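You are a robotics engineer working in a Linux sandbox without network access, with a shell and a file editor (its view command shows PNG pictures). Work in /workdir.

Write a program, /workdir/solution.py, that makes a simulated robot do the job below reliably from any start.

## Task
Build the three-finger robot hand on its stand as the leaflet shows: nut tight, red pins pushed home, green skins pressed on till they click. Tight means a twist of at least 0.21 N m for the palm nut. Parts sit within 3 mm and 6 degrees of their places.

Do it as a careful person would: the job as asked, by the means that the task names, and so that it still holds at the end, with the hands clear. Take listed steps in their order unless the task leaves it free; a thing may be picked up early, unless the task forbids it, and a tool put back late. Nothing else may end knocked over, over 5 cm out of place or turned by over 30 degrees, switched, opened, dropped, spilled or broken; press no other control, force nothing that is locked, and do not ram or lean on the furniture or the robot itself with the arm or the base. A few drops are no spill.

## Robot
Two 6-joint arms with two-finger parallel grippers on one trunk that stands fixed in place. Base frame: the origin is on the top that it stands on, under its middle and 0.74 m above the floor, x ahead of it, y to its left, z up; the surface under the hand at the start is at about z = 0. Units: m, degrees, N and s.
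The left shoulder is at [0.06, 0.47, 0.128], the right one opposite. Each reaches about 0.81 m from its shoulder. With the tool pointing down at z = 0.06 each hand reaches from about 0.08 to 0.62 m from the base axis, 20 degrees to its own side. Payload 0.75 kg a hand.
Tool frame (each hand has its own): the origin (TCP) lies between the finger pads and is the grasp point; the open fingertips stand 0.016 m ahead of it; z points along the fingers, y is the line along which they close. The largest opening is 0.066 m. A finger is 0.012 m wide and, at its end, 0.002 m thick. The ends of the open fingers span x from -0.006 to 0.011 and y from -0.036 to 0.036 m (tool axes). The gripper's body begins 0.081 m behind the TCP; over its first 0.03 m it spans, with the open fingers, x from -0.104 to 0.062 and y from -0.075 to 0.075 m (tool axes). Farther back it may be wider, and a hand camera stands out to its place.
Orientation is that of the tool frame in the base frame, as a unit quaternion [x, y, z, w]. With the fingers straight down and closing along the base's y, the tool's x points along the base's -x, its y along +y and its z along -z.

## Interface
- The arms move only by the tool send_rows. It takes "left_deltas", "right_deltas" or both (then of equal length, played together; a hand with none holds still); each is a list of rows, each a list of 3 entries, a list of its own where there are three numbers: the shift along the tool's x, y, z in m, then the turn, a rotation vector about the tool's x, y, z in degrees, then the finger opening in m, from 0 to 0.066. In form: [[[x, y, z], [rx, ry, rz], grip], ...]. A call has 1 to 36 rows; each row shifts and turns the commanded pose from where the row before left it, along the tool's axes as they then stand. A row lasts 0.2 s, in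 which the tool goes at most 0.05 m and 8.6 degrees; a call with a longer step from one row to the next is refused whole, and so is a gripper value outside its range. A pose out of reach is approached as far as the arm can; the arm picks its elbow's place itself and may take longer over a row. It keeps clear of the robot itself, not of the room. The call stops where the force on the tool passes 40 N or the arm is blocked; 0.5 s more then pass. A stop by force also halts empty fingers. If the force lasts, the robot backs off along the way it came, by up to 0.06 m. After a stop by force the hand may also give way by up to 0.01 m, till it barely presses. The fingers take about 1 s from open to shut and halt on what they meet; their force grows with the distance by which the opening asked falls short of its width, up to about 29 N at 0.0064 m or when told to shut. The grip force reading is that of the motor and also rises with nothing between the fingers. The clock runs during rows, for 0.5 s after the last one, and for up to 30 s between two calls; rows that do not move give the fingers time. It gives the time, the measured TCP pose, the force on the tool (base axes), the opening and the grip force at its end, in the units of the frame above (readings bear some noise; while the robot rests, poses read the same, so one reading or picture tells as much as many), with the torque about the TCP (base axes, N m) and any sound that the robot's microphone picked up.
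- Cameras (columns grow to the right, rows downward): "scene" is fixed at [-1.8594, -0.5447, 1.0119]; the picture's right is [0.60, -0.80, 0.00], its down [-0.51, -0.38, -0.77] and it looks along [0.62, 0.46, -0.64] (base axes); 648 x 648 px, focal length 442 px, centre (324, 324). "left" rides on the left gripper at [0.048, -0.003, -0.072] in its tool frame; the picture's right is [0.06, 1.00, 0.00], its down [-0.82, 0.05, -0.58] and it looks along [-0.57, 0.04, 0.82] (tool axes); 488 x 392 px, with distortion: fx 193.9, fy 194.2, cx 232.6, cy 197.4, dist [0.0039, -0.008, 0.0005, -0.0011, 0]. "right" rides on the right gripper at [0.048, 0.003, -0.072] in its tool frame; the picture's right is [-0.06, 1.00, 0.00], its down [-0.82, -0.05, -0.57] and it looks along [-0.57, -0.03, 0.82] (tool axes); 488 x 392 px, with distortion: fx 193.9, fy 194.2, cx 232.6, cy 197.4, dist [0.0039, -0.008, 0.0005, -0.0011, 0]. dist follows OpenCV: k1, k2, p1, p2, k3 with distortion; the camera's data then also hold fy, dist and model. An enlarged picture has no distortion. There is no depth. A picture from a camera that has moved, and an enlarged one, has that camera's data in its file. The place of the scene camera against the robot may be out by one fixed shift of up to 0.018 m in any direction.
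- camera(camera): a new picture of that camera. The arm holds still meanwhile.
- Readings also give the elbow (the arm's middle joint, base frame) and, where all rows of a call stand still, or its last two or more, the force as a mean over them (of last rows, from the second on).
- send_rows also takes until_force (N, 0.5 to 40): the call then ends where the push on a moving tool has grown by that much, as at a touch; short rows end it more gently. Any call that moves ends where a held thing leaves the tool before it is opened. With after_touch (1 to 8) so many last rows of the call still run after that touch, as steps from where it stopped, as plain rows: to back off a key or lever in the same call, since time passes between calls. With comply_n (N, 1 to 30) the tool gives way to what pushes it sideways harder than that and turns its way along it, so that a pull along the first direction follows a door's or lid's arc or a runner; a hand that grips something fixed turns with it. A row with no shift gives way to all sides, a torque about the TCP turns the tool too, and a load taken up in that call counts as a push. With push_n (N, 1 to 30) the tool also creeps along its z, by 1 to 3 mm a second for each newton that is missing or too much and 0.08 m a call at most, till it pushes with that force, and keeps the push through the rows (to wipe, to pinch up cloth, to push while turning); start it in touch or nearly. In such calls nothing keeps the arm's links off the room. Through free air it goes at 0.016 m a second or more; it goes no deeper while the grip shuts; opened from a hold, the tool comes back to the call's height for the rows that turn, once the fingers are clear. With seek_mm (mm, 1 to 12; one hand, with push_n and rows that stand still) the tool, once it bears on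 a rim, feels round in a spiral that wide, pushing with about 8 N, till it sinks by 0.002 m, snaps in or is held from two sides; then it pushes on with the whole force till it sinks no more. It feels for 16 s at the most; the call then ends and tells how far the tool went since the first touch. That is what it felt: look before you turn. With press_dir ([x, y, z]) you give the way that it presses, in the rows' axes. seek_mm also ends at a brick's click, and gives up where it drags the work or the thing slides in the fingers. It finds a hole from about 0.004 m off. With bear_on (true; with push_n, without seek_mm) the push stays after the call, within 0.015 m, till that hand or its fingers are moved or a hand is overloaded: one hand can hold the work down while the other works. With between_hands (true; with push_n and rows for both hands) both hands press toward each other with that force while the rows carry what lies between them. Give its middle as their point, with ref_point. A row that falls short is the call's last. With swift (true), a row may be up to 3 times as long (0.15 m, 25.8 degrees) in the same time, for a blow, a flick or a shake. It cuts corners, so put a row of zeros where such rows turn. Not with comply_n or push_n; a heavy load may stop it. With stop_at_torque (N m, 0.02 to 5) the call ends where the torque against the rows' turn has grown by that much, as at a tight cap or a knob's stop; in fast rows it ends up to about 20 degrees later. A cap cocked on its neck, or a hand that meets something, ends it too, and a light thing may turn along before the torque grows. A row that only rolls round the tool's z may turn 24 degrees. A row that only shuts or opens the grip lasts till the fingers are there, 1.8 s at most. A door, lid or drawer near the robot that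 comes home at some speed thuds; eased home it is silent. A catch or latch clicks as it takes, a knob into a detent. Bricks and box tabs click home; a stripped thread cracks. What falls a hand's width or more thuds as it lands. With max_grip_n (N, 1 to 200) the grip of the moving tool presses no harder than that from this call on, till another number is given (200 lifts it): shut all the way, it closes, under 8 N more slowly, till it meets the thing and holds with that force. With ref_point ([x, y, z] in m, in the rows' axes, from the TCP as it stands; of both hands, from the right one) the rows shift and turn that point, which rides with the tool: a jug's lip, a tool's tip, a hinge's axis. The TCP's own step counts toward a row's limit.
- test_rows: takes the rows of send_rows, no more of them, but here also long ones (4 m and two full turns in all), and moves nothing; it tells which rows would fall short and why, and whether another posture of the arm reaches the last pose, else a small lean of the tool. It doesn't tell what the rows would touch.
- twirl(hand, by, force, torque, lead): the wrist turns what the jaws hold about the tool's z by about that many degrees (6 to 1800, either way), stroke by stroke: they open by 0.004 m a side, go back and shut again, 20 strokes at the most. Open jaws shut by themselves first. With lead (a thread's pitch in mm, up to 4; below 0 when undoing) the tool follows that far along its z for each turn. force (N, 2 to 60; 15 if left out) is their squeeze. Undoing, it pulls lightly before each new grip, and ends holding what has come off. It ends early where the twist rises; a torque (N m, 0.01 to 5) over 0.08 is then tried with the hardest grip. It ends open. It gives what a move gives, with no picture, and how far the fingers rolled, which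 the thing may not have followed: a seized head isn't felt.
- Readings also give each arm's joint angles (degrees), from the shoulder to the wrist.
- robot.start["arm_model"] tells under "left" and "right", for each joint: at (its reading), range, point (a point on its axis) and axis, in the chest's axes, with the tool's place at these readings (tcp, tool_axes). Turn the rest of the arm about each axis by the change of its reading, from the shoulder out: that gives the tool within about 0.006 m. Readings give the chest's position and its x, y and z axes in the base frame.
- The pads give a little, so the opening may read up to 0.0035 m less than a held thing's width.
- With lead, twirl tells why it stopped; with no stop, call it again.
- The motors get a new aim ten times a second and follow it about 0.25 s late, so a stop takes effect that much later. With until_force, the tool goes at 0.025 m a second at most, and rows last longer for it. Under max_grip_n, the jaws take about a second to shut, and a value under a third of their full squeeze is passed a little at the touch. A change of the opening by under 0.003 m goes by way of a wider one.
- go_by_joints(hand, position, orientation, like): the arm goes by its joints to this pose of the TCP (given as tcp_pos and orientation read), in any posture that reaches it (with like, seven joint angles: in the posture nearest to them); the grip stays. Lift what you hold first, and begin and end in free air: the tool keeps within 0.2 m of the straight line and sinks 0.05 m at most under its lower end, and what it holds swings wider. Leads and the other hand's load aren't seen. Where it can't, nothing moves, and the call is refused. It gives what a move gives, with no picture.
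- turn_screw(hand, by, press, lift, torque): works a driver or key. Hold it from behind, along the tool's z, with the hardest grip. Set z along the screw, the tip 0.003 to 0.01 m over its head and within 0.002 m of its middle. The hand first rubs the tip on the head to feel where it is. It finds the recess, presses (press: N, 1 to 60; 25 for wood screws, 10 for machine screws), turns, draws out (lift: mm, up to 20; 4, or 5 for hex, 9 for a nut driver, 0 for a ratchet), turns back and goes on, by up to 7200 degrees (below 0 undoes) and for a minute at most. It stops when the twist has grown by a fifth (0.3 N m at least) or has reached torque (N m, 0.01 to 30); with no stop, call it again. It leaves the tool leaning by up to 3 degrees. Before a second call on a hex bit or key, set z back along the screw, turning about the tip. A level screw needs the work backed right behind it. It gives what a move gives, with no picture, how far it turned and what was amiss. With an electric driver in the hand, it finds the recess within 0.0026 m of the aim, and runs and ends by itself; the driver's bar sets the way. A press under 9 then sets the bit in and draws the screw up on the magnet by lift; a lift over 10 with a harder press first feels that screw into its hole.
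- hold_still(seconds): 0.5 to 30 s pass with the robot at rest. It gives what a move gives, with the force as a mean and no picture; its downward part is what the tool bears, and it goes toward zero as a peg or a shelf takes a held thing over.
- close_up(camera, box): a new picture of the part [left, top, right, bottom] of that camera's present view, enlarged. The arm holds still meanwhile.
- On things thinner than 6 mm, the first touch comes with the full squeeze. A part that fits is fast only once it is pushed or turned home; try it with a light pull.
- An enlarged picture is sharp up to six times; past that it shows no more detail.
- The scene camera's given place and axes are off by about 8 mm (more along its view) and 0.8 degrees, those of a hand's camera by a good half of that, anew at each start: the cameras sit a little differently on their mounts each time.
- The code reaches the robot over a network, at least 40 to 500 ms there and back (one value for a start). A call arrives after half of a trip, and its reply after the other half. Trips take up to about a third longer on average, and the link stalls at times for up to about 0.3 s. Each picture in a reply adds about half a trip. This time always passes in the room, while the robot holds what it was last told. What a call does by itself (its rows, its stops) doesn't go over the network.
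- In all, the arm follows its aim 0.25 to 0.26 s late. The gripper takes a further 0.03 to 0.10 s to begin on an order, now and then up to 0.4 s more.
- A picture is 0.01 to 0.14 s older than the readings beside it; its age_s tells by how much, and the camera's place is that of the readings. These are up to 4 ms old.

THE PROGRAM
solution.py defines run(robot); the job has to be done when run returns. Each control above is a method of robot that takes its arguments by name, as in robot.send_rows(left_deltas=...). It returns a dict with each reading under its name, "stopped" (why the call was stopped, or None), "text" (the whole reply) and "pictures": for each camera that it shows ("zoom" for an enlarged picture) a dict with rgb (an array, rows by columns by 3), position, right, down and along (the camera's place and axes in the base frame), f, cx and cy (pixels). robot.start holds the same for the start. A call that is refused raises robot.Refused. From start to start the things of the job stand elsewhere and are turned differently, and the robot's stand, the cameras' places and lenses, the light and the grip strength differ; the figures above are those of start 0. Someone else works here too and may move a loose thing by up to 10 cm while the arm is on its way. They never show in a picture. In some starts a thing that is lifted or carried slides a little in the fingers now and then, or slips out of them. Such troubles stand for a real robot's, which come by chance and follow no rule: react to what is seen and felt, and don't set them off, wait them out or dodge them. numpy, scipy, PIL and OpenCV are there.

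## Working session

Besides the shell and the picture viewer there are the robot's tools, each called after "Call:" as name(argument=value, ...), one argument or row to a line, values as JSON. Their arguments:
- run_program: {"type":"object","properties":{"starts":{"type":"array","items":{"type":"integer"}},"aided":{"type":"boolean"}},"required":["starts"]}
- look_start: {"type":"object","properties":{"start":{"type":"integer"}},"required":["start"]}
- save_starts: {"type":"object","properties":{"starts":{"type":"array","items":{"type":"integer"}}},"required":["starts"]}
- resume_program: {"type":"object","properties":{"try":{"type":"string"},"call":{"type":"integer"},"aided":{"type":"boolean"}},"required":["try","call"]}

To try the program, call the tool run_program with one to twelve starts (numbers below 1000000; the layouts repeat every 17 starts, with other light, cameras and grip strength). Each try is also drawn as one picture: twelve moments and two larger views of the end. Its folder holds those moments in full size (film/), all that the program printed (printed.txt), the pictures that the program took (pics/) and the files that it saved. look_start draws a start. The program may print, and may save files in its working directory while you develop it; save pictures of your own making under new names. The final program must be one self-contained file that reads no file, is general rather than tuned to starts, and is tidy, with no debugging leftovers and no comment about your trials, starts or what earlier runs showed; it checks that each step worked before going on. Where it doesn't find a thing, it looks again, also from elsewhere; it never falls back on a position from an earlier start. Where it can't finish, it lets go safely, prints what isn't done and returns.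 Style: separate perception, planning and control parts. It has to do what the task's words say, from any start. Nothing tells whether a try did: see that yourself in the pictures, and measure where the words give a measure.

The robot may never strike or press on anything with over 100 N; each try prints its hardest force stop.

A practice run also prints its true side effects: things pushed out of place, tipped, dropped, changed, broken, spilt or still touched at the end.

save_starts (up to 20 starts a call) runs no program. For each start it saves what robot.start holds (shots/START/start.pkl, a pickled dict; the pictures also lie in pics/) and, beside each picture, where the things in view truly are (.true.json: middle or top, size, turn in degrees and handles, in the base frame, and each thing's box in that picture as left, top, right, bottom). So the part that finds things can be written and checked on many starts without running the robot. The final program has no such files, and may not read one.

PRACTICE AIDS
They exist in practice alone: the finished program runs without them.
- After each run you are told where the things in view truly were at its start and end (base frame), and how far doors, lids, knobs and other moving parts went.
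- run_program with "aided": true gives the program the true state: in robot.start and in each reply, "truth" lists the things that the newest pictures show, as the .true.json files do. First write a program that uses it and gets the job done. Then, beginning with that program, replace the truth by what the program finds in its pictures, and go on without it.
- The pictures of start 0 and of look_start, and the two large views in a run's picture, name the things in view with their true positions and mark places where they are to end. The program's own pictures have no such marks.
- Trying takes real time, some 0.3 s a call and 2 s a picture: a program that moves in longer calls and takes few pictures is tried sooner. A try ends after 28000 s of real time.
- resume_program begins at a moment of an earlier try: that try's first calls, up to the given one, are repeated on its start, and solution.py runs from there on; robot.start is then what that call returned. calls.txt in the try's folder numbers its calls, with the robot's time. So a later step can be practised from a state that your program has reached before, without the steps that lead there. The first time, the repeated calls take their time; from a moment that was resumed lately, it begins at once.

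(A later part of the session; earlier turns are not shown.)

```bash
cd /workdir && cat src/c_vision.py src/d_eye.py src/d_plan.py
```

```text
# ======================================================================================
# Perception: pictures and fitting shapes to them
# ======================================================================================

class Picture:
    """One undistorted picture of a hand camera."""

    def __init__(self, data):
        rgb = np.ascontiguousarray(data["rgb"])
        self.f = float(data["f"])
        self.centre = np.array([data["cx"], data["cy"]], float) - 0.5
        if data.get("dist") is not None:
            lens = np.array([[self.f, 0, self.centre[0]], [0, data.get("fy", self.f), self.centre[1]], [0, 0, 1]])
            ideal = np.array([[self.f, 0, self.centre[0]], [0, self.f, self.centre[1]], [0, 0, 1]])
            maps = cv2.initUndistortRectifyMap(lens, np.array(data["dist"], float), None, ideal, rgb.shape[1::-1], cv2.CV_32F)
            rgb = cv2.remap(rgb, *maps, cv2.INTER_CUBIC, borderMode=cv2.BORDER_REPLICATE)
        self.rgb = rgb
        self.size = np.array(rgb.shape[1::-1])
        self.tones = cv2.GaussianBlur(np.sqrt(rgb.astype(np.float32) + 12) * 16, (0, 0), 0.7)
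        self.grain = max(float(np.median(np.linalg.norm(np.diff(self.tones, axis=1), axis=2))), 0.25)

    def project(self, points):
        return self.centre + self.f * points[..., :2] / np.maximum(points[..., 2:], 1.0)

    def rays(self, pixels):
        pixels = (np.asarray(pixels, float) - self.centre) / self.f
        return np.concatenate([pixels, np.ones_like(pixels[..., :1])], axis=-1)

    def holds(self, pixels, margin=3):
        return ((pixels > margin) & (pixels < self.size - 1 - margin)).all(axis=-1)

    def sample(self, image, pixels):
        pixels = np.asarray(pixels, np.float32)
        return cv2.remap(image, pixels[..., 0], pixels[..., 1], cv2.INTER_LINEAR, borderMode=cv2.BORDER_REPLICATE)

    def contrast(self, pixels, normals, reach):
        """How strong an edge lies across each normal, in grains, at whole pixels up to the reach."""
        steps = np.arange(-reach - 1, reach + 2)
        line = pixels[:, None] + normals[:, None] * steps[None, :, None]
        along = (normals[:, ::-1] * (1, -1))[:, None]
        tones = sum(self.sample(self.tones, line + along * side) for side in (-1.5, 0, 1.5)) / 3
        return np.linalg.norm(tones[:, 2:] - tones[:, :-2], axis=2) / (2 * self.grain)

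    def crossings(self, pixels, normals, reach):
        """The edges along each normal: their distances and how far each can be trusted."""
        strength = self.contrast(pixels, normals, reach + 1)
        before, here, after = strength[:, :-2], strength[:, 1:-1], strength[:, 2:]
        peak = (here >= before) & (here > after)
        distance = np.arange(-reach, reach + 1) + 0.5 * (before - after) / np.minimum(before - 2 * here + after, -1e-6)
        trust = np.clip((here - 1.0) / 2.5, 0, 1) * np.sqrt(here / np.maximum(here.max(1, keepdims=True), 1e-6))
        return distance, np.where(peak, trust, 0)


def visible_edges(shape, pose, blockers=()):
    """Edge points and tangents of the posed shape that the camera sees, in the shape's frame."""
    points, tangents = shape.edges(inverse(pose)[:3, 3])
    seen = carry(pose, points)
    keep = (seen[:, 2] > 15) & (np.abs(seen[:, :2]) < 1.4 * seen[:, 2:]).all(1)
    for other, other_pose in blockers:
        back = inverse(other_pose)
        keep[keep] = ~other.hides(carry(back, seen[keep]), back[:3, 3], grown=0.4)
    return points[keep], tangents[keep]


def edges_in(picture, pose, points, tangents):
    """Those edge points that lie in the picture, with their pixels and normals there."""
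    seen = carry(pose, points)
    pixels = picture.project(seen)
    along = picture.project(seen + 0.1 * tangents @ pose[:3, :3].T) - pixels
    keep = picture.holds(pixels) & (np.linalg.norm(along, axis=1) > 0.012 * picture.f / seen[:, 2])
    return points[keep], pixels[keep], unit(along[keep])[:, ::-1] * (1, -1)


class Fit:
    """A shape's pose in the camera's frame, with the share of its edges that the pictures bear out."""

    def __init__(self, pose, score=0.0, count=0, doubt=None):
        self.pose, self.score, self.count, self.doubt = pose, score, count, doubt


def fit_shape(shape, guess, pictures, leeway, about=None, blockers=(), reaches=(8, 4, 2, 2), start=None):
    """Moves a shape onto the edges in pictures that were all taken from one place.

    leeway: how far the guess may be out, along and about the axes of the frame `about`.
    """
    about = guess if about is None else about
    local = inverse(about) @ guess
    state = np.zeros(6) if start is None else offset_of(inverse(about) @ start @ inverse(local))
    stiffness = np.diag(1 / np.square(np.asarray(leeway, float)))
    pose = about @ frame(state[:3], state[3:]) @ local
    found = Fit(pose)
    for reach in reaches:
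        edges = visible_edges(shape, pose, blockers)
        sets = []
        for picture in pictures:
            points, pixels, normals = edges_in(picture, pose, *edges)
            if len(points):
                sets.append((picture, points, pixels, normals, *picture.crossings(pixels, normals, reach)))
        if sum(len(entry[1]) for entry in sets) < 12:
            return Fit(pose)
        for width in np.linspace(0.6, 0.35, 4) * reach:
            system, pull, agreed = stiffness.copy(), -stiffness @ state, []
            for picture, points, pixels, normals, distance, trust in sets:
                seen = carry(pose, points)
                errors = distance - ((picture.project(seen) - pixels) * normals).sum(1)[:, None]
                weights = trust * np.exp(-0.5 * np.square(errors / width))
                best = (np.arange(len(points)), weights.argmax(1))
                error, weight = errors[best], weights[best] / (2.0 * width) ** 2
                slope = np.c_[normals, -(normals * seen[:, :2]).sum(1) / seen[:, 2]] * picture.f / seen[:, 2:]
                slope, arm = slope @ about[:3, :3], carry(inverse(about), seen) - state[:3]
                jacobian = np.c_[slope, np.radians(np.cross(arm, slope))]
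                system += jacobian.T @ (jacobian * weight[:, None])
                pull += jacobian.T @ (weight * error)
                agreed.append(np.minimum(2 * trust[best], 1) * (np.abs(error) < 1.0))
            state = state + np.linalg.solve(system, pull)
            pose = about @ frame(state[:3], state[3:]) @ local
        agreed = np.concatenate(agreed)
        found = Fit(pose, agreed.mean(), len(agreed), np.linalg.inv(system))
    return found


def slide_onto(shape, guess, picture, reach, blockers=(), tries=3):
    """Poses at which the shape, slid across the picture by up to reach pixels, lies best on its edges."""
    points, pixels, normals = edges_in(picture, guess, *visible_edges(shape, guess, blockers))
    if len(points) < 12:
        return [guess]
    every = max(1, len(points) // 400)
    pixels, normals = pixels[::every], normals[::every]
    span = int(reach * 1.42) + 2
    strength = np.clip((picture.contrast(pixels, normals, span) - 1.0) / 4, 0, 1).astype(np.float32)
    strength = cv2.GaussianBlur(strength, (7, 1), 1.5)
    grid = np.stack(np.meshgrid(*[np.arange(-reach, reach + 1)] * 2), axis=-1)
    index = np.rint(grid.reshape(-1, 2) @ normals.T).astype(int) + span
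    votes = strength[np.arange(len(pixels)), index].mean(1).reshape(grid.shape[:2]).astype(np.float32)
    peaks = np.argwhere(votes >= cv2.dilate(votes, np.ones((7, 7))))
    peaks = sorted(peaks, key=lambda peak: -votes[tuple(peak)])[:tries]
    depth = carry(guess, points)[:, 2].mean()
    return [shift(*(grid[tuple(peak)] * depth / picture.f)) @ guess for peak in peaks
            if votes[tuple(peak)] > 0.7 * votes[tuple(peaks[0])]]


def edge_maps(picture, slack):
    """For eight directions, how near each pixel lies to an edge that runs across that direction."""
    dx, dy = (cv2.Sobel(picture.tones, cv2.CV_32F, *order, scale=0.125) for order in ((1, 0), (0, 1)))
    xx, xy, yy = (dx * dx).sum(2), (dx * dy).sum(2), (dy * dy).sum(2)
    direction = 0.5 * np.arctan2(2 * xy, xx - yy)
    strength = np.clip((np.sqrt(xx + yy) / picture.grain - 1.0) / 4, 0, 1)
    disc = cv2.getStructuringElement(cv2.MORPH_ELLIPSE, (2 * slack - 1, 2 * slack - 1))
    maps = []
    for angle in np.arange(8) * np.pi / 8:
        aligned = strength * np.clip((np.cos(2 * (direction - angle)) - 0.6) / 0.25, 0, 1)
        near = cv2.GaussianBlur(cv2.dilate(aligned.astype(np.float32), disc), (0, 0), 0.6 * slack)
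        maps.append(np.pad(near - 0.7 * cv2.blur(near, (12 * slack + 1,) * 2), 1))
    return np.array(maps)


def scan_for(shape, poses, camera, picture, reach, blockers=(), slack=3, tries=5):
    """The best places for a shape that rests in one of these poses, slid over the bench by up to reach."""
    maps, back, found = edge_maps(picture, slack), inverse(camera), []
    step = slack * carry(back, poses[0][:3, 3])[2] / picture.f
    line = np.arange(-int(reach / step), int(reach / step) + 1) * step
    slides = np.stack(np.meshgrid(line, line, [0.0]), axis=-1).reshape(-1, 3)
    free = np.ones(maps.shape[1:], bool)
    for other, other_pose in blockers:
        pixels = np.stack(np.meshgrid(*[np.arange(0, n, 4) for n in picture.size]), axis=-1)
        rays = carry(inverse(other_pose), 400 * picture.rays(pixels).reshape(-1, 3))
        hidden = other.hides(rays, inverse(other_pose)[:3, 3], grown=1.0).reshape(pixels.shape[:2])
        free &= cv2.resize(hidden.astype(np.uint8), free.shape[::-1]) == 0
    maps = maps * free
    for pose in poses:
        points, tangents = shape.edges(inverse(back @ pose)[:3, 3])
        every = max(1, len(points) // 250)
        seen, tangents = carry(back @ pose, points[::every]), tangents[::every] @ (back @ pose)[:3, :3].T
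        along = picture.project(seen + 0.1 * tangents) - picture.project(seen)
        sector = np.rint(np.arctan2(-along[:, 0], along[:, 1]) * 8 / np.pi).astype(int) % 8
        moved = seen.astype(np.float32) + (slides @ back[:3, :3].T).astype(np.float32)[:, None]
        pixels = np.clip(picture.project(moved) + 1.5, 0, picture.size + 1).astype(int)
        votes = maps[sector, pixels[..., 1], pixels[..., 0]].mean(1).reshape(len(line), -1)
        peaks = np.flatnonzero(votes >= cv2.dilate(votes, np.ones((5, 5))))
        found += [(votes.flat[peak], shift(*slides[peak]) @ pose) for peak in peaks[np.argsort(-votes.flat[peaks])[:tries]]]
    found.sort(key=lambda entry: -entry[0])
    return [pose for _, pose in found[:tries]]


def find_mount(picture, gap, nominal):
    """Where the camera truly sits on the hand, from the outlines of the dark fingers in its picture."""
    outlines, tool = make_finger_outlines(gap), inverse(nominal)
    points, pixels, normals = edges_in(picture, tool, *visible_edges(outlines, tool))
    inside = np.c_[np.full(len(points), 1.0), np.sign(points[:, 1]) * (gap / 2 + 6), np.zeros(len(points))]
    normals *= np.sign(((pixels - picture.project(carry(tool, inside))) * normals).sum(1, keepdims=True))
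    shifts = np.stack(np.meshgrid(*[np.arange(-n, n + 0.1, 1.0) for n in (9, 9, 18)]), axis=-1).reshape(-1, 3)
    pixels = picture.project(carry(tool, points)[None] + shifts[:, None])
    light = np.log(cv2.GaussianBlur(picture.rgb.astype(np.float32).mean(2), (0, 0), 1.0) + 10)
    step = picture.sample(light, pixels + 2 * normals) - picture.sample(light, pixels - 2 * normals)
    guess = shift(*shifts[np.clip(step, -0.3, 1.0).mean(1).argmax()]) @ tool
    found = fit_shape(outlines, guess, [picture], (3, 3, 3, 0.3, 0.3, 0.3), reaches=(3, 2, 2))
    return inverse(found.pose), found.score


# ======================================================================================
# Perception: where the hand truly is, and where things are against it
# ======================================================================================

class Calibration:
    """A Kalman filter over the joints' offsets, the fingers' place on the wrist and one landmark's pose."""

    LANDMARK = slice(12, 18)

    def __init__(self, linkage):
        self.linkage = linkage
        self.state = np.zeros(18)
        self.doubt = np.diag(np.square([0.5, 0.7, 1.0, 2.5, 2.5, 2.5, 1.5, 1.5, 1.5, 0.6, 0.6, 0.6] + [1.0] * 6))
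        self.anchor, self.joints = np.eye(4), None

    def tool(self, joints, state=None):
        state = self.state if state is None else state
        return self.linkage.pose(joints + state[:6]) @ frame(state[6:9], state[9:12])

    def joints_for(self, goal, near=None):
        goal = goal @ inverse(frame(self.state[6:9], self.state[9:12]))
        joints = self.linkage.posture(goal) if near is None else self.linkage.solve(goal, near + self.state[:6])
        return None if joints is None else joints - self.state[:6]

    def landmark(self, state=None):
        state = self.state if state is None else state
        return self.anchor @ frame(state[12:15], state[15:18])

    def adopt(self, pose):
        """Begins with a new landmark, of which it is known only that it rests level on the bench."""
        self.anchor, self.joints = shift(*pose[:2, 3]) @ spin(z=heading(pose)), None
        self.state[self.LANDMARK] = self.doubt[self.LANDMARK] = self.doubt[:, self.LANDMARK] = 0
        self.doubt[self.LANDMARK, self.LANDMARK] = np.diag(np.square([50, 50, 1.2, 0.2, 0.2, 20]))

    def learn(self, joints, mount, fit):
        """Takes in a sighting of the landmark."""
        def misfit(state):
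            return offset_of(inverse(self.landmark(state)) @ self.tool(joints, state) @ mount @ fit.pose)

        if self.joints is not None:
            travel = np.linalg.norm(joints - self.joints)
            drift = np.array([0.1, 0.1, 0.1, 0.02, 0.02, 0.04]) * np.sqrt(0.5 + travel / 4)
            self.doubt[self.LANDMARK, self.LANDMARK] += np.diag(np.square(drift))
        self.joints, prior = joints, self.state.copy()
        noise = fit.doubt + np.diag(np.square([0.12, 0.12, 0.15, 0.06, 0.06, 0.06]))
        for _ in range(3):
            error = misfit(self.state)
            slope = np.array([misfit(self.state + 1e-3 * axis) - error for axis in np.eye(18)]).T / 1e-3
            gain = self.doubt @ slope.T @ np.linalg.inv(slope @ self.doubt @ slope.T + noise)
            self.state = prior - gain @ (error + slope @ (prior - self.state))
        self.doubt -= gain @ slope @ self.doubt
        self.doubt = (self.doubt + self.doubt.T) / 2


class Eye:
    """The camera of one hand."""

    def __init__(self, robot, arm):
        self.robot, self.arm = robot, arm
        data = robot.start["pictures"][arm.side]
        nominal = np.eye(4)
        nominal[:3, :3] = Rotation.from_matrix(np.array([data["right"], data["down"], data["along"]]).T).as_matrix()
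        nominal[:3, 3] = np.array(data["position"]) * 1000
        self.lens = Picture(data)
        self.mount, self.mount_score = find_mount(self.lens, arm.gap, inverse(arm.pose) @ nominal)

    @property
    def pose(self):
        return self.arm.pose @ self.mount

    def fingers(self):
        return make_fingers(self.arm.gap), inverse(self.mount)

    def take(self, points, margin=6.0):
        """An enlarged picture round these points of the camera's frame."""
        size = self.lens.size
        pixels = np.clip(self.lens.project(points), 0, size)
        room = margin * self.lens.f / np.median(points[:, 2])
        low, high = pixels.min(0) - room, pixels.max(0) + room
        span = size * np.clip(((high - low) / size).max(), 1 / 6, 1)
        corner = np.clip((low + high - span) / 2, 0, size - span)
        box = [int(round(value)) for value in (*corner, *(corner + span))]
        return Picture(self.robot.close_up(camera=self.arm.side, box=box)["pictures"]["zoom"])

    def search(self, shape, poses, reach, blockers=()):
        """Finds a landmark anywhere within reach of the first pose; blockers are in the camera's frame."""
        corners = np.array([(x, y, 0) for x in (-reach, reach) for y in (-reach, reach)])
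        points = (carry(poses[0], shape.corners())[::20, None] + corners).reshape(-1, 3)
        picture, back = self.take(carry(inverse(self.pose), points)), inverse(self.pose)
        fits = [fit_shape(shape, back @ pose, [picture], (20, 20, 10, 3, 3, 6), blockers=blockers, reaches=(10, 7, 5, 3, 2))
                for pose in scan_for(shape, poses, self.pose, picture, reach, blockers)]
        return max(fits, key=lambda fit: fit.score * np.sqrt(fit.count))

    def sight(self, shape, pose, leeway, blockers=(), reach=12.0):
        """Fits a shape that is expected at this pose in the camera's frame, give or take reach."""
        points = carry(pose, visible_edges(shape, pose, blockers)[0])
        points = points[self.lens.holds(self.lens.project(points))]
        if len(points) < 12:
            return Fit(pose)
        picture = self.take(points, margin=max(reach / 2, 3))
        pixels = int(reach * picture.f / np.median(points[:, 2]))
        fits = [fit_shape(shape, pose, [picture], leeway, blockers=blockers, reaches=(9, 6, 4, 2, 2), start=start)
                for start in slide_onto(shape, pose, picture, pixels, blockers)]
        return max(fits, key=lambda fit: fit.score)


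# ======================================================================================
# Planning: grasps and ways
# ======================================================================================

TIPS = 16.0             # from the tool's origin to the fingertips
PAD = 3.0               # the middle of a fingertip, along the tool's x
MAST = 30.0             # the radius of the robot's mast
BODY = np.array([(62, 30, -81), (62, -30, -81), (25, 75, -81), (25, -75, -81), (-25, 75, -81), (-25, -75, -81),
                 (-104, 35, -81), (-104, -35, -81), (-104, 0, -81), (62, 0, -81), (0, 75, -81), (0, -75, -81),
                 (-65, 55, -81), (-65, -55, -81)], float)


def pointing_down(yaw, pitch=0.0):
    """The tool's turn when its camera faces this way and its fingers lean that far the same way."""
    return spin(z=yaw) @ spin(y=180 - pitch)


def raised(pose, height):
    return shift(z=height) @ pose


def mast_room(tool):
    """How far the gripper's body stays from the mast."""
    return np.linalg.norm(carry(tool, BODY)[:, :2], axis=1).min() - MAST


def route(start, goal, height, roll):
    """Positions of the tool, a row each, and the share of its turn: up, round the mast and down."""
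    ends = np.array([start[:3, 3], goal[:3, 3]])
    radii, angles = np.linalg.norm(ends[:, :2], axis=1), np.arctan2(ends[:, 1], ends[:, 0])
    wide = roll > 30 or abs(angles[1] - angles[0]) > 0.6
    swing = np.maximum(radii, 165 if wide else 0)
    heights = np.maximum(ends[:, 2], height)
    stops = np.array([(radii[0], angles[0], ends[0, 2], 0), (radii[0], angles[0], heights[0], 0),
                      (swing[0], angles[0], heights[0], 0), (swing[1], angles[1], heights[1], 1),
                      (radii[1], angles[1], heights[1], 1), (radii[1], angles[1], ends[1, 2], 1)])
    rows = []
    for one, other in zip(stops, stops[1:]):
        change = np.abs(other - one)
        length = np.linalg.norm(change[:3] * (1, swing.max(), 1))
        count = int(np.ceil(max(length / 22, change[3] * roll / 5.5) - 1e-6))
        shares = np.arange(1, count + 1) / max(count, 1)
        for radius, angle, z, share in one + (shares - np.sin(2 * np.pi * shares) / 20)[:, None] * (other - one):
            rows.append(((radius * np.cos(angle), radius * np.sin(angle), z), share))
    return rows or [(ends[1], 1.0)]


def strain(arm, tool):
    """How awkward a pose of the tool is for the arm: 0 when easy, above 100 when it cannot be had."""
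    joints = arm.calibration.joints_for(tool)
    if joints is None:
        return 1000.0
    room, stretch, mast = arm.linkage.room(joints), arm.linkage.stretch(joints), mast_room(tool)
    barred = room < 4 or stretch > 0.985 or mast < 3
    return 100.0 * barred + max(0, 20 - room) / 4 + max(0, stretch - 0.89) * 70 + max(0, 25 - mast) / 4


def viewpoint(arm, target, distance, aside=0.0):
    """A pose from which the camera sees the target clear of the fingers."""
    shoulder = arm.linkage.points[0]
    ahead = np.degrees(np.arctan2(*(target - shoulder)[1::-1]))
    poses = [(pitch / 10 + abs(turn) / 30, shift(*target) @ pointing_down(ahead + aside + turn, pitch) @ shift(-28, 0, 72 - distance))
             for pitch in (0, 10, 20, 30, 40) for turn in (0, 25, -25, 50, -50)]
    return min(poses, key=lambda entry: entry[0] + strain(arm, entry[1]))[1]


def grasps(kind, resting):
    """The ways to hold a part, as (cost, the tool's pose in the part's frame, the width between the fingers)."""
    if kind is PIN:
        level = spin(z=heading(resting @ spin(y=90)))
        tool = shift(*carry(resting, (0, 0, 6.8))) @ level @ shift(z=-3) @ pointing_down(0, 22) @ shift(-PAD, 0, -TIPS)
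        return [(0.0, inverse(resting) @ tool, kind.width)]
    yaws = {KNUCKLE.name: range(0, 360, 90), LINK.name: range(0, 360, 90), COVER.name: range(0, 360, 60)}.get(kind.name, range(0, 360, 30))
    pitches = (0,) if kind is NUT else (0, 10, 20, 30)
    across = 0.0 if kind is NUT else PAD
    return [(pitch / 8, shift(z=kind.tips) @ pointing_down(yaw, pitch) @ shift(-across, 0, -TIPS),
             21.85 if kind in (KNUCKLE, LINK) and yaw % 180 else kind.width) for yaw in yaws for pitch in pitches]


def seatings(kind, seat, held):
    """The poses in which a part that is held so may go onto its seat."""
    if kind is PIN:
        up = -held[2, :3]
        level = seat[2, :3]
        return [seat @ spin(z=np.degrees(np.arctan2(level[1], level[0]) - np.arctan2(up[1], up[0])))]
    return [seat @ spin(z=turn) for turn in kind.turns or range(0, 360, 15)]


def best_seating(arm, kind, seat, held, hover):
    """Of those, the easiest for the arm, with its strain."""
    def cost(pose):
        tool = pose @ inverse(held)
        return max(strain(arm, tool), strain(arm, raised(tool, hover))) + abs(wrap(heading(tool) - 180)) / 120

    return min(((cost(pose), pose) for pose in seatings(kind, seat, held)), key=lambda entry: entry[0])


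def choose_grasp(arm, kind, resting, seat, hover):
    """The grasp that suits both the place where the part rests and its seat."""
    options = []
    for cost, grasp, width in grasps(kind, resting):
        tool = resting @ grasp
        cost += max(strain(arm, tool), strain(arm, raised(tool, 60))) + abs(wrap(heading(tool) - 180)) / 180
        if cost < min([entry[0] for entry in options] + [100]):
            options.append((cost + best_seating(arm, kind, seat, inverse(grasp), hover)[0], grasp, width))
    cost, grasp, width = min(options + [(100, None, None)], key=lambda entry: entry[0])
    if grasp is None:
        raise Trouble(f"no grasp of the {kind.name} is within reach")
    return grasp, width
```

```bash
cd /workdir && cat src/e_control.py src/f_job.py
```

```text
# ======================================================================================
# Control: one arm with its soft, sticky joints
# ======================================================================================

OPEN = 66.0


class Trouble(Exception):
    """A step did not work."""


class Linkage:
    """The kinematics of one arm, in the terms of its own readings."""

    def __init__(self, start, side):
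        model = start["arm_model"][side]
        self.used = [i for i, axis in enumerate(model["axis"]) if np.linalg.norm(axis) > 0.5]
        chest = np.eye(4)
        chest[:3, :3], chest[:3, 3] = np.array(start["chest axes"]).T, np.array(start["chest position"]) * 1000
        self.home = np.array(model["at"])[self.used]
        self.limits = np.array(model["range"])[self.used]
        self.points = carry(chest, np.array(model["point"])[self.used] * 1000)
        self.axes = unit(np.array(model["axis"])[self.used] @ chest[:3, :3].T)
        self.tool = chest @ frame(np.array(model["tcp"]) * 1000,
                                  Rotation.from_matrix(np.array(model["tool_axes"]).T).as_rotvec(degrees=True))

    def _chain(self, joints):
        pose, points, axes = np.eye(4), [], []
        for point, axis, angle in zip(self.points, self.axes, joints - self.home):
            points.append(carry(pose, point))
            axes.append(pose[:3, :3] @ axis)
            step = frame(turn=axis * angle)
            step[:3, 3] = point - step[:3, :3] @ point
            pose = pose @ step
        return pose @ self.tool, np.array(points), np.array(axes)

    def pose(self, joints):
        return self._chain(joints)[0]

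    def jacobian(self, joints):
        pose, points, axes = self._chain(joints)
        return np.vstack([np.radians(np.cross(axes, pose[:3, 3] - points)).T, axes.T])

    def solve(self, goal, near):
        """The joint angles for a pose, found from a posture near it."""
        joints = np.array(near, float)
        for _ in range(60):
            pose, points, axes = self._chain(joints)
            error = np.r_[goal[:3, 3] - pose[:3, 3], turn_of(goal @ inverse(pose))]
            if np.abs(error).max() < 1e-4:
                return joints
            jacobian = np.vstack([np.radians(np.cross(axes, pose[:3, 3] - points)).T, axes.T])
            step = np.linalg.solve(jacobian.T @ jacobian + 1e-4 * np.eye(6), jacobian.T @ error)
            joints += step * min(1.0, 20 / np.abs(step).max())
        return None

    def posture(self, goal):
        """The elbow-up joint angles for a pose that points roughly down, or None."""
        sense = self.axes[0, 2]
        azimuth = np.degrees(np.arctan2(*(goal[:2, 3] - self.points[0, :2])[::-1]))
        joints = np.array([sense * azimuth, 0, 100, 0, 80, 0.0])
        upright = self.pose(joints)
        joints[5] = np.sign(self.axes[5] @ self.tool[:3, 2]) * heading(inverse(upright) @ goal)
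        joints = self.solve(goal, joints)
        return None if joints is None else wrap(joints)

    def stretch(self, joints):
        """The distance from shoulder to wrist, as a share of the longest."""
        shoulder, elbow, _, wrist = self._chain(joints)[1][1:5]
        return np.linalg.norm(wrist - shoulder) / (np.linalg.norm(elbow - shoulder) + np.linalg.norm(wrist - elbow))

    def room(self, joints):
        """How far the posture stays from the nearest end stop."""
        if joints is None:
            return -180.0
        return np.minimum(joints - self.limits[:, 0], self.limits[:, 1] - joints).min()


class Friction:
    """Tracks how far each joint's command leads the joint, and the lead at which it breaks loose."""

    USUAL = np.array([0.2, 1.1, 0.5, 0.15, 0.3, 0.35])
    SCATTER = np.array([0.1, 0.2, 0.2, 0.15, 0.15, 0.2])

    def __init__(self):
        self.band = self.USUAL.copy()
        self.lead = np.zeros(6)
        self.doubt = np.array([np.diag([band ** 2, (0.25 * band) ** 2]) for band in self.USUAL])

    def lose_track(self):
        self.lead[:] = 0
        self.doubt[:, 0, 1] = self.doubt[:, 1, 0] = 0
        self.doubt[:, 0, 0] = np.square(self.USUAL)

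    def learn(self, travel, pull, way):
        """After a free move in which these joints were pulled along and then eased by pull."""
        for j in range(6):
            self.doubt[j] += np.diag([0.01 + 0.006 * travel, 0.002 + 0.0005 * travel]) ** 2
            if way[j]:
                surplus = way[j] * (self.lead[j] + pull[j]) - self.band[j]
                slope = np.array([way[j], -1.0])
                gain = self.doubt[j] @ slope / (slope @ self.doubt[j] @ slope + self.SCATTER[j] ** 2)
                self.lead[j] -= gain[0] * surplus
                self.band[j] = np.clip(self.band[j] - gain[1] * surplus, 0.4 * self.USUAL[j], 2.0 * self.USUAL[j])
                self.doubt[j] -= np.outer(gain, slope @ self.doubt[j])


class Arm:
    """Moves one hand. Its poses are true ones: the readings mended by the calibration."""

    def __init__(self, robot, side):
        self.robot, self.side = robot, side
        self.linkage = Linkage(robot.start, side)
        self.calibration = Calibration(self.linkage)
        self.friction = Friction()
        self.read(robot.start)
        self.opening = min(self.gap, OPEN)

    def read(self, reply):
        self.reply = reply
        pose = np.eye(4)
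        pose[:3, :3] = Rotation.from_quat(reply[self.side + "_orientation"]).as_matrix()
        pose[:3, 3] = np.array(reply[self.side + "_tcp_pos"]) * 1000
        rough = np.array(reply[self.side + "_joint angles"])[self.linkage.used]
        exact = self.linkage.solve(pose, rough)
        self.joints = rough if exact is None else exact
        self.gap = reply[self.side + "_finger_gap"] * 1000
        self.force = np.array(reply[self.side + "_force"])
        return reply

    @property
    def pose(self):
        return self.calibration.tool(self.joints)

    def send(self, commands, **options):
        """Plays commanded postures, a row each, from the command that stands."""
        before, standing = self.joints, self.joints + self.friction.lead
        poses = [self.linkage.pose(joints) for joints in [standing] + list(commands)]
        steps = [offset_of(inverse(one) @ other).round(5) for one, other in zip(poses, poses[1:])]
        rows = [[(step[:3] / 1000).tolist(), step[3:].tolist(), self.opening / 1000] for step in steps]
        for first in range(0, len(rows), 36):
            reply = self.read(self.robot.send_rows(**{self.side + "_deltas": rows[first:first + 36]}, **options))
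            if reply["stopped"]:
                self.friction.lose_track()
                return False
        self.friction.lead = commands[-1] - self.joints
        return True

    def wait(self, rows=2, **options):
        return self.send([self.joints + self.friction.lead] * rows, **options)

    def grip(self, opening, **options):
        self.opening = float(np.clip(opening, 0, OPEN))
        return self.wait(1, **options)

    def play(self, path, free=True, ease=True, **options):
        """Follows postures with the command leading by the friction; with ease it ends with the joints slack."""
        band, before = self.friction.band, self.joints
        last, way, commands = before, np.zeros(6), []
        for joints in path:
            moving = np.abs(joints - last) > 0.06
            way, last = np.where(moving, np.sign(joints - last), way), np.where(moving, joints, last)
            commands.append(joints + way * band)
        pace = np.abs(path[-1] - ([before] * 3 + list(path))[-4]).max()
        went = self.send(commands + commands[-1:] * int(np.clip(2 + pace / 1.5, 2, 7)) + [path[-1]] * ease, **options)
        if went and free:
            moved = self.joints - before
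            slid = (np.abs(moved) > 0.3) | (way * (path[-1] - self.joints) > 0.3)
            self.friction.learn(np.abs(moved).max(), way * band * ease, way * slid)
        return went

    def path_through(self, poses, speed):
        """Postures, a row each, along straight lines through these poses."""
        path, joints, pose = [], self.joints, self.pose
        for goal in poses:
            step = offset_of(inverse(pose) @ goal)
            count = int(max(np.linalg.norm(step[:3]) / (0.2 * speed), np.linalg.norm(step[3:]) / 6)) + 1
            for share in np.arange(1, count + 1) / count:
                joints = self.calibration.joints_for(pose @ frame(share * step[:3], share * step[3:]), joints)
                if self.linkage.room(joints) < 1:
                    raise Trouble("a pose is out of the arm's reach")
                path.append(joints)
            pose = goal
        return path

    def move(self, *poses, speed=80.0, **options):
        return self.play(self.path_through(poses, speed), **options)

    def settle(self, goal, point, within, tries=4):
        """Nudges the hand till this point of it is level with its goal to within that much across the tool."""
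        for _ in range(tries):
            miss = carry(inverse(goal) @ self.pose, point) - point
            if np.hypot(*miss[:2]) < within and abs(miss[2]) < 1.5:
                return True
            self.move(goal)
        return False

    def travel(self, goal, height):
        """Goes to a distant pose, at this height at least and round the mast."""
        end = self.calibration.joints_for(goal)
        if self.linkage.room(end) < 1:
            raise Trouble("a pose is out of the arm's reach")
        path = []
        for position, share in route(self.pose, goal, height, np.abs(end - self.joints)[3:].max()):
            joints = self.joints + share * (end - self.joints)
            pose = self.calibration.tool(joints)
            pose[:3, 3] = position
            path.append(self.calibration.joints_for(pose, joints))
        return self.play(path)


# ======================================================================================
# The job
# ======================================================================================

SEEN = 0.5      # the share of a shape's edges that has to be found


def assembly(base, placed):
    shape = Shape().add(base)
    for other, pose in placed:
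        shape.add(other, pose)
    return shape


class Hand:
    """One arm with its camera, the kit in front of it and its own idea of where things are."""

    def __init__(self, robot, side, parts, board, everything):
        self.arm = Arm(robot, side)
        self.eye = Eye(robot, self.arm)
        self.parts, self.board, self.everything = parts, board, everything
        self.sense = 1 if side == "left" else -1
        self.kit = self.stand = None
        self.part = self.held = None

    def kit_shape(self, without=None):
        return assembly(self.board, [(p.kind.shape, p.slot) for p in self.parts if p.state == "kit" and p is not without])

    def stand_shape(self):
        return assembly(STAND, [(p.kind.shape, p.seat) for p in self.everything if p.state == "built"])

    def skyline(self):
        """The height of what stands on the bench."""
        return max([84.0] + [p.seat[2, 3] + p.kind.top for p in self.everything if p.state == "built"])

    def blockers(self):
        found = [self.eye.fingers()]
        if self.part:
            found.append((self.part.kind.shape, inverse(self.eye.mount) @ self.held))
        return found

    def travel(self, tool):
        below = TIPS + 5
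        if self.part:
            below = max(below, carry(self.held, self.part.kind.shape.corners())[:, 2].max() + 5)
        self.arm.travel(tool, self.skyline() + below + 12)

    # ---- looking ----

    def survey(self, shape, middle, turns):
        """Searches the bench round a place for a landmark, from one viewpoint after another."""
        for aside, reach in ((45, 100), (0, 130), (80, 130)):
            self.travel(viewpoint(self.arm, np.array([*middle, 30]), 330, aside * self.sense))
            fit = self.eye.search(shape, [shift(*middle) @ spin(z=turn) for turn in turns], reach, self.blockers())
            if fit.score > SEEN:
                return self.register(fit, True)
        raise Trouble("a kit or the stand is not to be seen")

    def register(self, fit, anew):
        calibration = self.arm.calibration
        if anew:
            calibration.adopt(self.eye.pose @ fit.pose)
        calibration.learn(self.arm.joints, self.eye.mount, fit)
        return calibration.landmark()

    def follow(self, shape, pose, anew, reach=12.0):
        """Looks at a landmark from where the hand is; gives its pose, or None if it is not there."""
        fit = self.eye.sight(shape, inverse(self.eye.pose) @ pose, (8, 8, 5, 2, 2, 4), self.blockers(), reach=reach)
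        return self.register(fit, anew) if fit.score > SEEN and fit.count > 80 else None

    def find_kit(self):
        shape = self.kit_shape()
        self.kit = self.survey(shape, (120, 240 * self.sense), range(-120, -59, 6))
        for distance, aside in ((240, -10), (220, 110)):
            self.travel(viewpoint(self.arm, carry(self.kit, (0, 20, 20)), distance, aside * self.sense))
            seen = self.follow(shape, self.kit, False, reach=20)
            self.kit = self.kit if seen is None else seen

    def find_stand(self, turn=0.0):
        middle = (175, -35) if self.stand is None else self.stand[:2, 3]
        self.stand = self.survey(self.stand_shape(), middle, turn + np.arange(-56, 57, 8))

    def look_at_held(self, leeway):
        """Measures how the part sits in the fingers."""
        mount = self.eye.mount
        fit = self.eye.sight(self.part.kind.shape, inverse(mount) @ self.held, leeway, [self.eye.fingers()], reach=5)
        if fit.score > SEEN:
            self.held = mount @ fit.pose
        return fit.score > SEEN

    # ---- fetching ----

    def hover(self, part):
        """How far above its seat a part clears all that is built."""
        return max(self.skyline() + 10 - part.seat[2, 3] - (-7 if part.kind is PIN else part.kind.foot), part.kind.plunge + 15)

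    def fetch(self, part):
        arm, kind = self.arm, part.kind
        resting = self.kit @ part.slot
        grasp, width = choose_grasp(arm, kind, resting, self.stand @ part.seat, self.hover(part))
        arm.opening = min(width + 18, OPEN)
        self.travel(raised(resting @ grasp, 45))
        back = inverse(self.eye.pose)
        others = [self.eye.fingers(), (self.kit_shape(without=part), back @ self.kit)]
        leeway = (6, 0.7, 6, 0.3, 2, 0.3) if kind is PIN else (6, 6, 0.7, 0.3, 0.3, 3 if kind.turns else 0.01)
        fit = self.eye.sight(kind.shape, back @ resting, leeway, others, reach=10)
        if fit.score < SEEN:
            raise Trouble(f"the {kind.name} is not in its place")
        resting = self.eye.pose @ fit.pose
        tool, tips = resting @ grasp, (PAD, 0, TIPS)
        arm.move(raised(tool, 14), tool, speed=40)
        arm.settle(tool, tips, 1.0)
        self.held = inverse(arm.pose) @ resting
        self.held[1, 3] = (inverse(grasp))[1, 3]
        arm.grip(0)
        self.part, part.state = part, "held"
        arm.move(raised(arm.pose, 30), speed=30, free=False)
        arm.move(raised(arm.pose, 25))
        self.look_at_held((0.7, 0.7, 0.7, 1.5, 1.5, 1.5 if kind.turns else 0.01))

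    def bring(self, part):
        """Holds the part above its seat; gives the seat's pose."""
        arm, kind = self.arm, part.kind
        turn = inverse(self.stand) @ best_seating(arm, kind, self.stand @ part.seat, self.held, self.hover(part))[1]
        self.travel(raised(self.stand @ turn @ inverse(self.held), self.hover(part)))
        seen = self.follow(self.stand_shape(), self.stand, True)
        if seen is None:
            self.find_stand(heading(self.stand))
            return self.bring(part)
        self.stand = seen
        self.look_at_held((0.5, 0.5, 0.5, 1.5, 1.5, 1.5 if kind.turns else 0.01))
        return turn
```

```bash
cd /workdir && cat dev/exp.py dev/devtools.py dev/v.py dev/lib.py dev/build.sh; ls runs/014_start1 | head -100 | tr '\n' ' '
```

```text
def side_view(other, target, name, dist=110, up=-12):
    """other hand's camera looks at target from its own side, slightly from below"""
    sh = other.arm.linkage.points[0]
    ahead = np.degrees(np.arctan2(*(target - sh)[1::-1]))
    T = shift(*target) @ pointing_down(ahead, 90 - 12 - up) @ spin(y=12) @ shift(0, 0, -dist) @ spin(y=-12)
    T = shift(*target) @ pointing_down(ahead, 90 - up - 15) @ shift(-48 + dist * np.tan(np.radians(15)), 0, 72 - dist)
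    q = other.arm.calibration.joints_for(T)
    log("side", q)
    return T
def trial(h, part, turn, off, over=4):
    arm, kind = h.arm, part.kind
    seat = shift(*off) @ h.stand @ turn
    tool = seat @ inverse(h.held); foot = carry(h.held, (0, 0, kind.foot))
    arm.move(raised(tool, kind.plunge + 6), speed=30)
    arm.settle(raised(tool, kind.plunge + 2.5), foot, 0.4, 6)
    def rel(): return offset_of(inverse(h.stand @ turn) @ arm.pose @ h.held)
    r0 = rel()
    arm.move(raised(tool, kind.plunge - 5), speed=8, free=False, ease=False)
    r1 = rel()
    log("TRIAL", off, "before", r0, "after", r1, arm.force)
    return tool, rel
def run(robot):
    palm, digits = leaflet()
    L = Hand(robot, "left", palm, make_knuckle_kit(), palm + digits)
    L.find_kit(); L.find_stand()
    snapshot(Picture(robot.camera(camera="left")["pictures"]["left"]), [], name="wide")
    for part in palm[:3]:
        L.fetch(part)
        log("HELD", offset_of(L.held))
        turn = L.bring(part)
        arm = L.arm
        tool = L.stand @ turn @ inverse(L.held)
        arm.move(raised(tool, 20))
        seen = L.follow(L.stand_shape(), L.stand, False, reach=5)
        if seen is not None: L.stand = seen
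        rng = np.random.default_rng(int(part.slot[0, 3]) + 100)
        for r in (0.8, 1.3, 1.8, 2.4):
            a = rng.uniform(0, 6.28)
            tool, rel = trial(L, part, turn, (r * np.cos(a), r * np.sin(a), 0))
            arm.move(raised(tool, 18), speed=20, free=False)
            L.look_at_held((0.5, 0.5, 0.5, 1.5, 1.5, 1.5))
            seen = L.follow(L.stand_shape(), L.stand, True, reach=5)
            if seen is not None: L.stand = seen
        tool, rel = trial(L, part, turn, (0, 0, 0))
        if rel()[2] > 7.5:
            d = (arm.pose[:3, :3].T @ (0, 0, -1)).tolist()
            arm.wait(3, push_n=10, seek_mm=3, press_dir=d); arm.friction.lose_track()
            log("SEEK", rel())
        arm.move(raised(arm.pose, -rel()[2] - 4), speed=15, free=False, ease=False)
        log("END", rel(), arm.force)
        arm.move(arm.pose, free=False)
        arm.grip(arm.gap + 12)
        part.state, L.part = "built", None
        arm.move(raised(arm.pose, 45), speed=40)
        seen = L.follow(L.stand_shape(), L.stand, True, reach=5)
        if seen is not None: L.stand = seen


# ---- dev only ----
import pickle, time
np.set_printoptions(precision=2, suppress=True, linewidth=200)
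def log(*a):
    with open("log.txt", "a") as f: print(*a, file=f)
_n = [0]
def snapshot(pic, items, blockers=(), name=""):
    im = cv2.resize(pic.rgb, None, fx=1.5, fy=1.5, interpolation=cv2.INTER_CUBIC)
    for shape, pose in items:
        pts, px, nr = edges_in(pic, pose, *visible_edges(shape, pose, blockers))
        if not len(pts): continue
        d, t = pic.crossings(px, nr, 2)
        ok = ((np.abs(d) < 1) & (t > 0.25)).any(1)
        for (u, v), o in zip((px + 0.5) * 1.5 - 0.5, ok):
            cv2.circle(im, (int(round(u * 16)), int(round(v * 16))), 12, (0, 255, 0) if o else (255, 0, 255), -1, cv2.LINE_AA, 4)
    im = np.ascontiguousarray(im[::-1, ::-1, ::-1])
    _n[0] += 1
    cv2.putText(im, "%d %s" % (_n[0], name), (4, 18), 0, 0.6, (0, 255, 255), 2)
    cv2.imwrite("v%03d.jpg" % _n[0], im)
    return _n[0]
_take, _sight, _search, _send = Eye.take, Eye.sight, Eye.search, Arm.send
def take(self, *a, **k):
    self.last = _take(self, *a, **k); return self.last
def sight(self, shape, pose, leeway, blockers=(), **k):
    self.last = None
    fit = _sight(self, shape, pose, leeway, blockers, **k)
    if self.last is not None:
        n = snapshot(self.last, [(shape, fit.pose)], blockers, "%.2f" % fit.score)
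        pickle.dump((self.last.rgb, self.last.f, self.last.centre, vars(shape), pose, leeway, [(vars(b), p) for b, p in blockers], k, fit.pose, self.pose), open("s%03d.pkl" % n, "wb"))
        log("  sight v%03d x%.1f score %.2f n %d" % (n, self.last.f / 194, fit.score, fit.count), "off", offset_of(inverse(pose) @ fit.pose), "sd", np.sqrt(np.diag(fit.doubt)) if fit.doubt is not None else None)
    return fit
def search(self, shape, poses, reach, blockers=(), **k):
    t = time.process_time()
    fit = _search(self, shape, poses, reach, blockers, **k)
    n = snapshot(self.last, [(shape, fit.pose)], blockers, "search %.2f" % fit.score)
    pickle.dump((self.last.rgb, self.last.f, self.last.centre, vars(shape), poses, reach, [(vars(b), p) for b, p in blockers], k, fit.pose, self.pose), open("s%03d.pkl" % n, "wb"))
    log("  search v%03d score %.2f n %d" % (n, fit.score, fit.count), offset_of(self.pose @ fit.pose), "%.1fs" % (time.process_time() - t))
    return fit
def send(self, commands, **k):
    went = _send(self, commands, **k)
    r = self.reply
    extra = [l for l in r["text"].split("\n") if not l.startswith(("left", "right", "chest", "clock", "truth"))]
    log("    t%.0f %s rows %d at" % (r["clock"], self.side[0], len(commands)), self.pose[:3, 3], "lead", self.friction.lead, "F", self.force, "gap %.1f" % self.gap, k or "", r["stopped"] or "", " ".join(extra)[:300])
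    return went
Eye.take, Eye.sight, Eye.search, Arm.send = take, sight, search, send
#!/usr/bin/env python3
# v.py RUNPREFIX cols scale n1 n2 ... : montage of debug views -> /tmp/m.png
import sys, glob, cv2, numpy as np
d = sorted(glob.glob('/workdir/runs/' + sys.argv[1] + '*'))[0]; cols = int(sys.argv[2]); sc = float(sys.argv[3])
ns = []
for a in sys.argv[4:]:
    ns += list(range(int(a.split('-')[0]), int(a.split('-')[-1]) + 1))
ims = [cv2.imread('%s/v%03d.jpg' % (d, n)) for n in ns]
ims = [cv2.resize(i, None, fx=sc, fy=sc, interpolation=cv2.INTER_AREA) for i in ims if i is not None]
h = max(i.shape[0] for i in ims); w = max(i.shape[1] for i in ims)
M = np.zeros((h * ((len(ims) + cols - 1) // cols), w * cols, 3), np.uint8)
for k, i in enumerate(ims): M[k // cols * h:k // cols * h + i.shape[0], k % cols * w:k % cols * w + i.shape[1]] = i
cv2.imwrite('/tmp/m.png', M)
import glob, os, pickle, sys
import numpy as np, cv2
np.set_printoptions(precision=2, suppress=True, linewidth=200)
_src = ''.join(open(f).read() for f in sorted(glob.glob('/workdir/src/*.py')))
exec(compile(_src, 'src', 'exec'), globals())

def cam_pose(p):
    T = np.eye(4)
    T[:3, :3] = Rotation.from_matrix(np.array([p['right'], p['down'], p['along']]).T).as_matrix()
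    T[:3, 3] = np.array(p['position']) * 1000
    return T

def overlay(pic, items, scale=2, blockers=(), gain=1.0, crop=None):
    im = np.clip(255 * (pic.rgb / 255.) ** (1 / gain), 0, 255).astype(np.uint8)
    im = cv2.resize(im, None, fx=scale, fy=scale, interpolation=cv2.INTER_CUBIC)
    for k, (shape, pose) in enumerate(items):
        others = [it for j, it in enumerate(items) if j != k] + list(blockers)
        pts, px, nr = edges_in(pic, pose, *visible_edges(shape, pose, others))
        if not len(pts): continue
        d, t = pic.crossings(px, nr, 2)
        ok = ((np.abs(d) < 1) & (t > 0.25)).any(1)
        for (u, v), o in zip((px + 0.5) * scale - 0.5, ok):
            cv2.circle(im, (int(round(u * 16)), int(round(v * 16))), 14, (0, 255, 0) if o else (255, 0, 255), -1, cv2.LINE_AA, 4)
    if crop is not None:
        im = im[int(crop[1]*scale):int(crop[3]*scale), int(crop[0]*scale):int(crop[2]*scale)]
    return im[::-1, ::-1]

def sheet(ims, cols=2, out='/tmp/m.png', labels=None):
    h = max(i.shape[0] for i in ims); w = max(i.shape[1] for i in ims)
    rows = (len(ims) + cols - 1) // cols
    M = np.zeros((h * rows, w * cols, 3), np.uint8)
    for k, i in enumerate(ims):
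        y, x = (k // cols) * h, (k % cols) * w
        M[y:y + i.shape[0], x:x + i.shape[1]] = i
        cv2.putText(M, str(labels[k] if labels else k), (x + 3, y + 14), 0, 0.5, (255, 255, 0), 1)
    cv2.imwrite(out, M[..., ::-1])

def tool_pose(r, h):
    T = np.eye(4); T[:3, :3] = Rotation.from_quat(r[h + '_orientation']).as_matrix(); T[:3, 3] = np.array(r[h + '_tcp_pos']) * 1000
    return T

def load_sight(path):
    rgb, f, centre, shape, pose, leeway, blockers, k, fitted, cam = pickle.load(open(path, 'rb'))
    def mk(v):
        s = Shape(); s.__dict__.update(v); return s
    pic = Picture(dict(rgb=rgb, f=f, cx=centre[0] + 0.5, cy=centre[1] + 0.5))
    return pic, mk(shape), pose, leeway, [(mk(b), p) for b, p in blockers], k, fitted, cam
#!/bin/bash
cd /workdir; cat src/*.py > solution.py
for f in "$@"; do cat $f >> solution.py; done
python3 -m py_compile solution.py && echo built
calls.txt film film.png log.txt pics printed.txt s001.pkl s002.pkl s003.pkl s004.pkl s006.pkl s007.pkl s008.pkl s009.pkl s010.pkl s011.pkl s012.pkl s013.pkl s014.pkl s015.pkl s016.pkl s017.pkl s018.pkl s019.pkl s020.pkl s021.pkl s022.pkl s023.pkl s024.pkl s025.pkl s026.pkl s027.pkl s028.pkl s029.pkl s030.pkl s031.pkl s032.pkl s033.pkl s034.pkl s035.pkl s036.pkl s037.pkl s038.pkl s039.pkl s040.pkl s041.pkl s042.pkl s043.pkl s044.pkl s045.pkl s046.pkl s047.pkl solution.py v001.jpg v002.jpg v003.jpg v004.jpg v005.jpg v006.jpg v007.jpg v008.jpg v009.jpg v010.jpg v011.jpg v012.jpg v013.jpg v014.jpg v015.jpg v016.jpg v017.jpg v018.jpg v019.jpg v020.jpg v021.jpg v022.jpg v023.jpg v024.jpg v025.jpg v026.jpg v027.jpg v028.jpg v029.jpg v030.jpg v031.jpg v032.jpg v033.jpg v034.jpg v035.jpg v036.jpg v037.jpg v038.jpg v039.jpg v040.jpg v041.jpg v042.jpg v043.jpg v044.jpg v045.jpg v046.jpg v047.jpg 
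```

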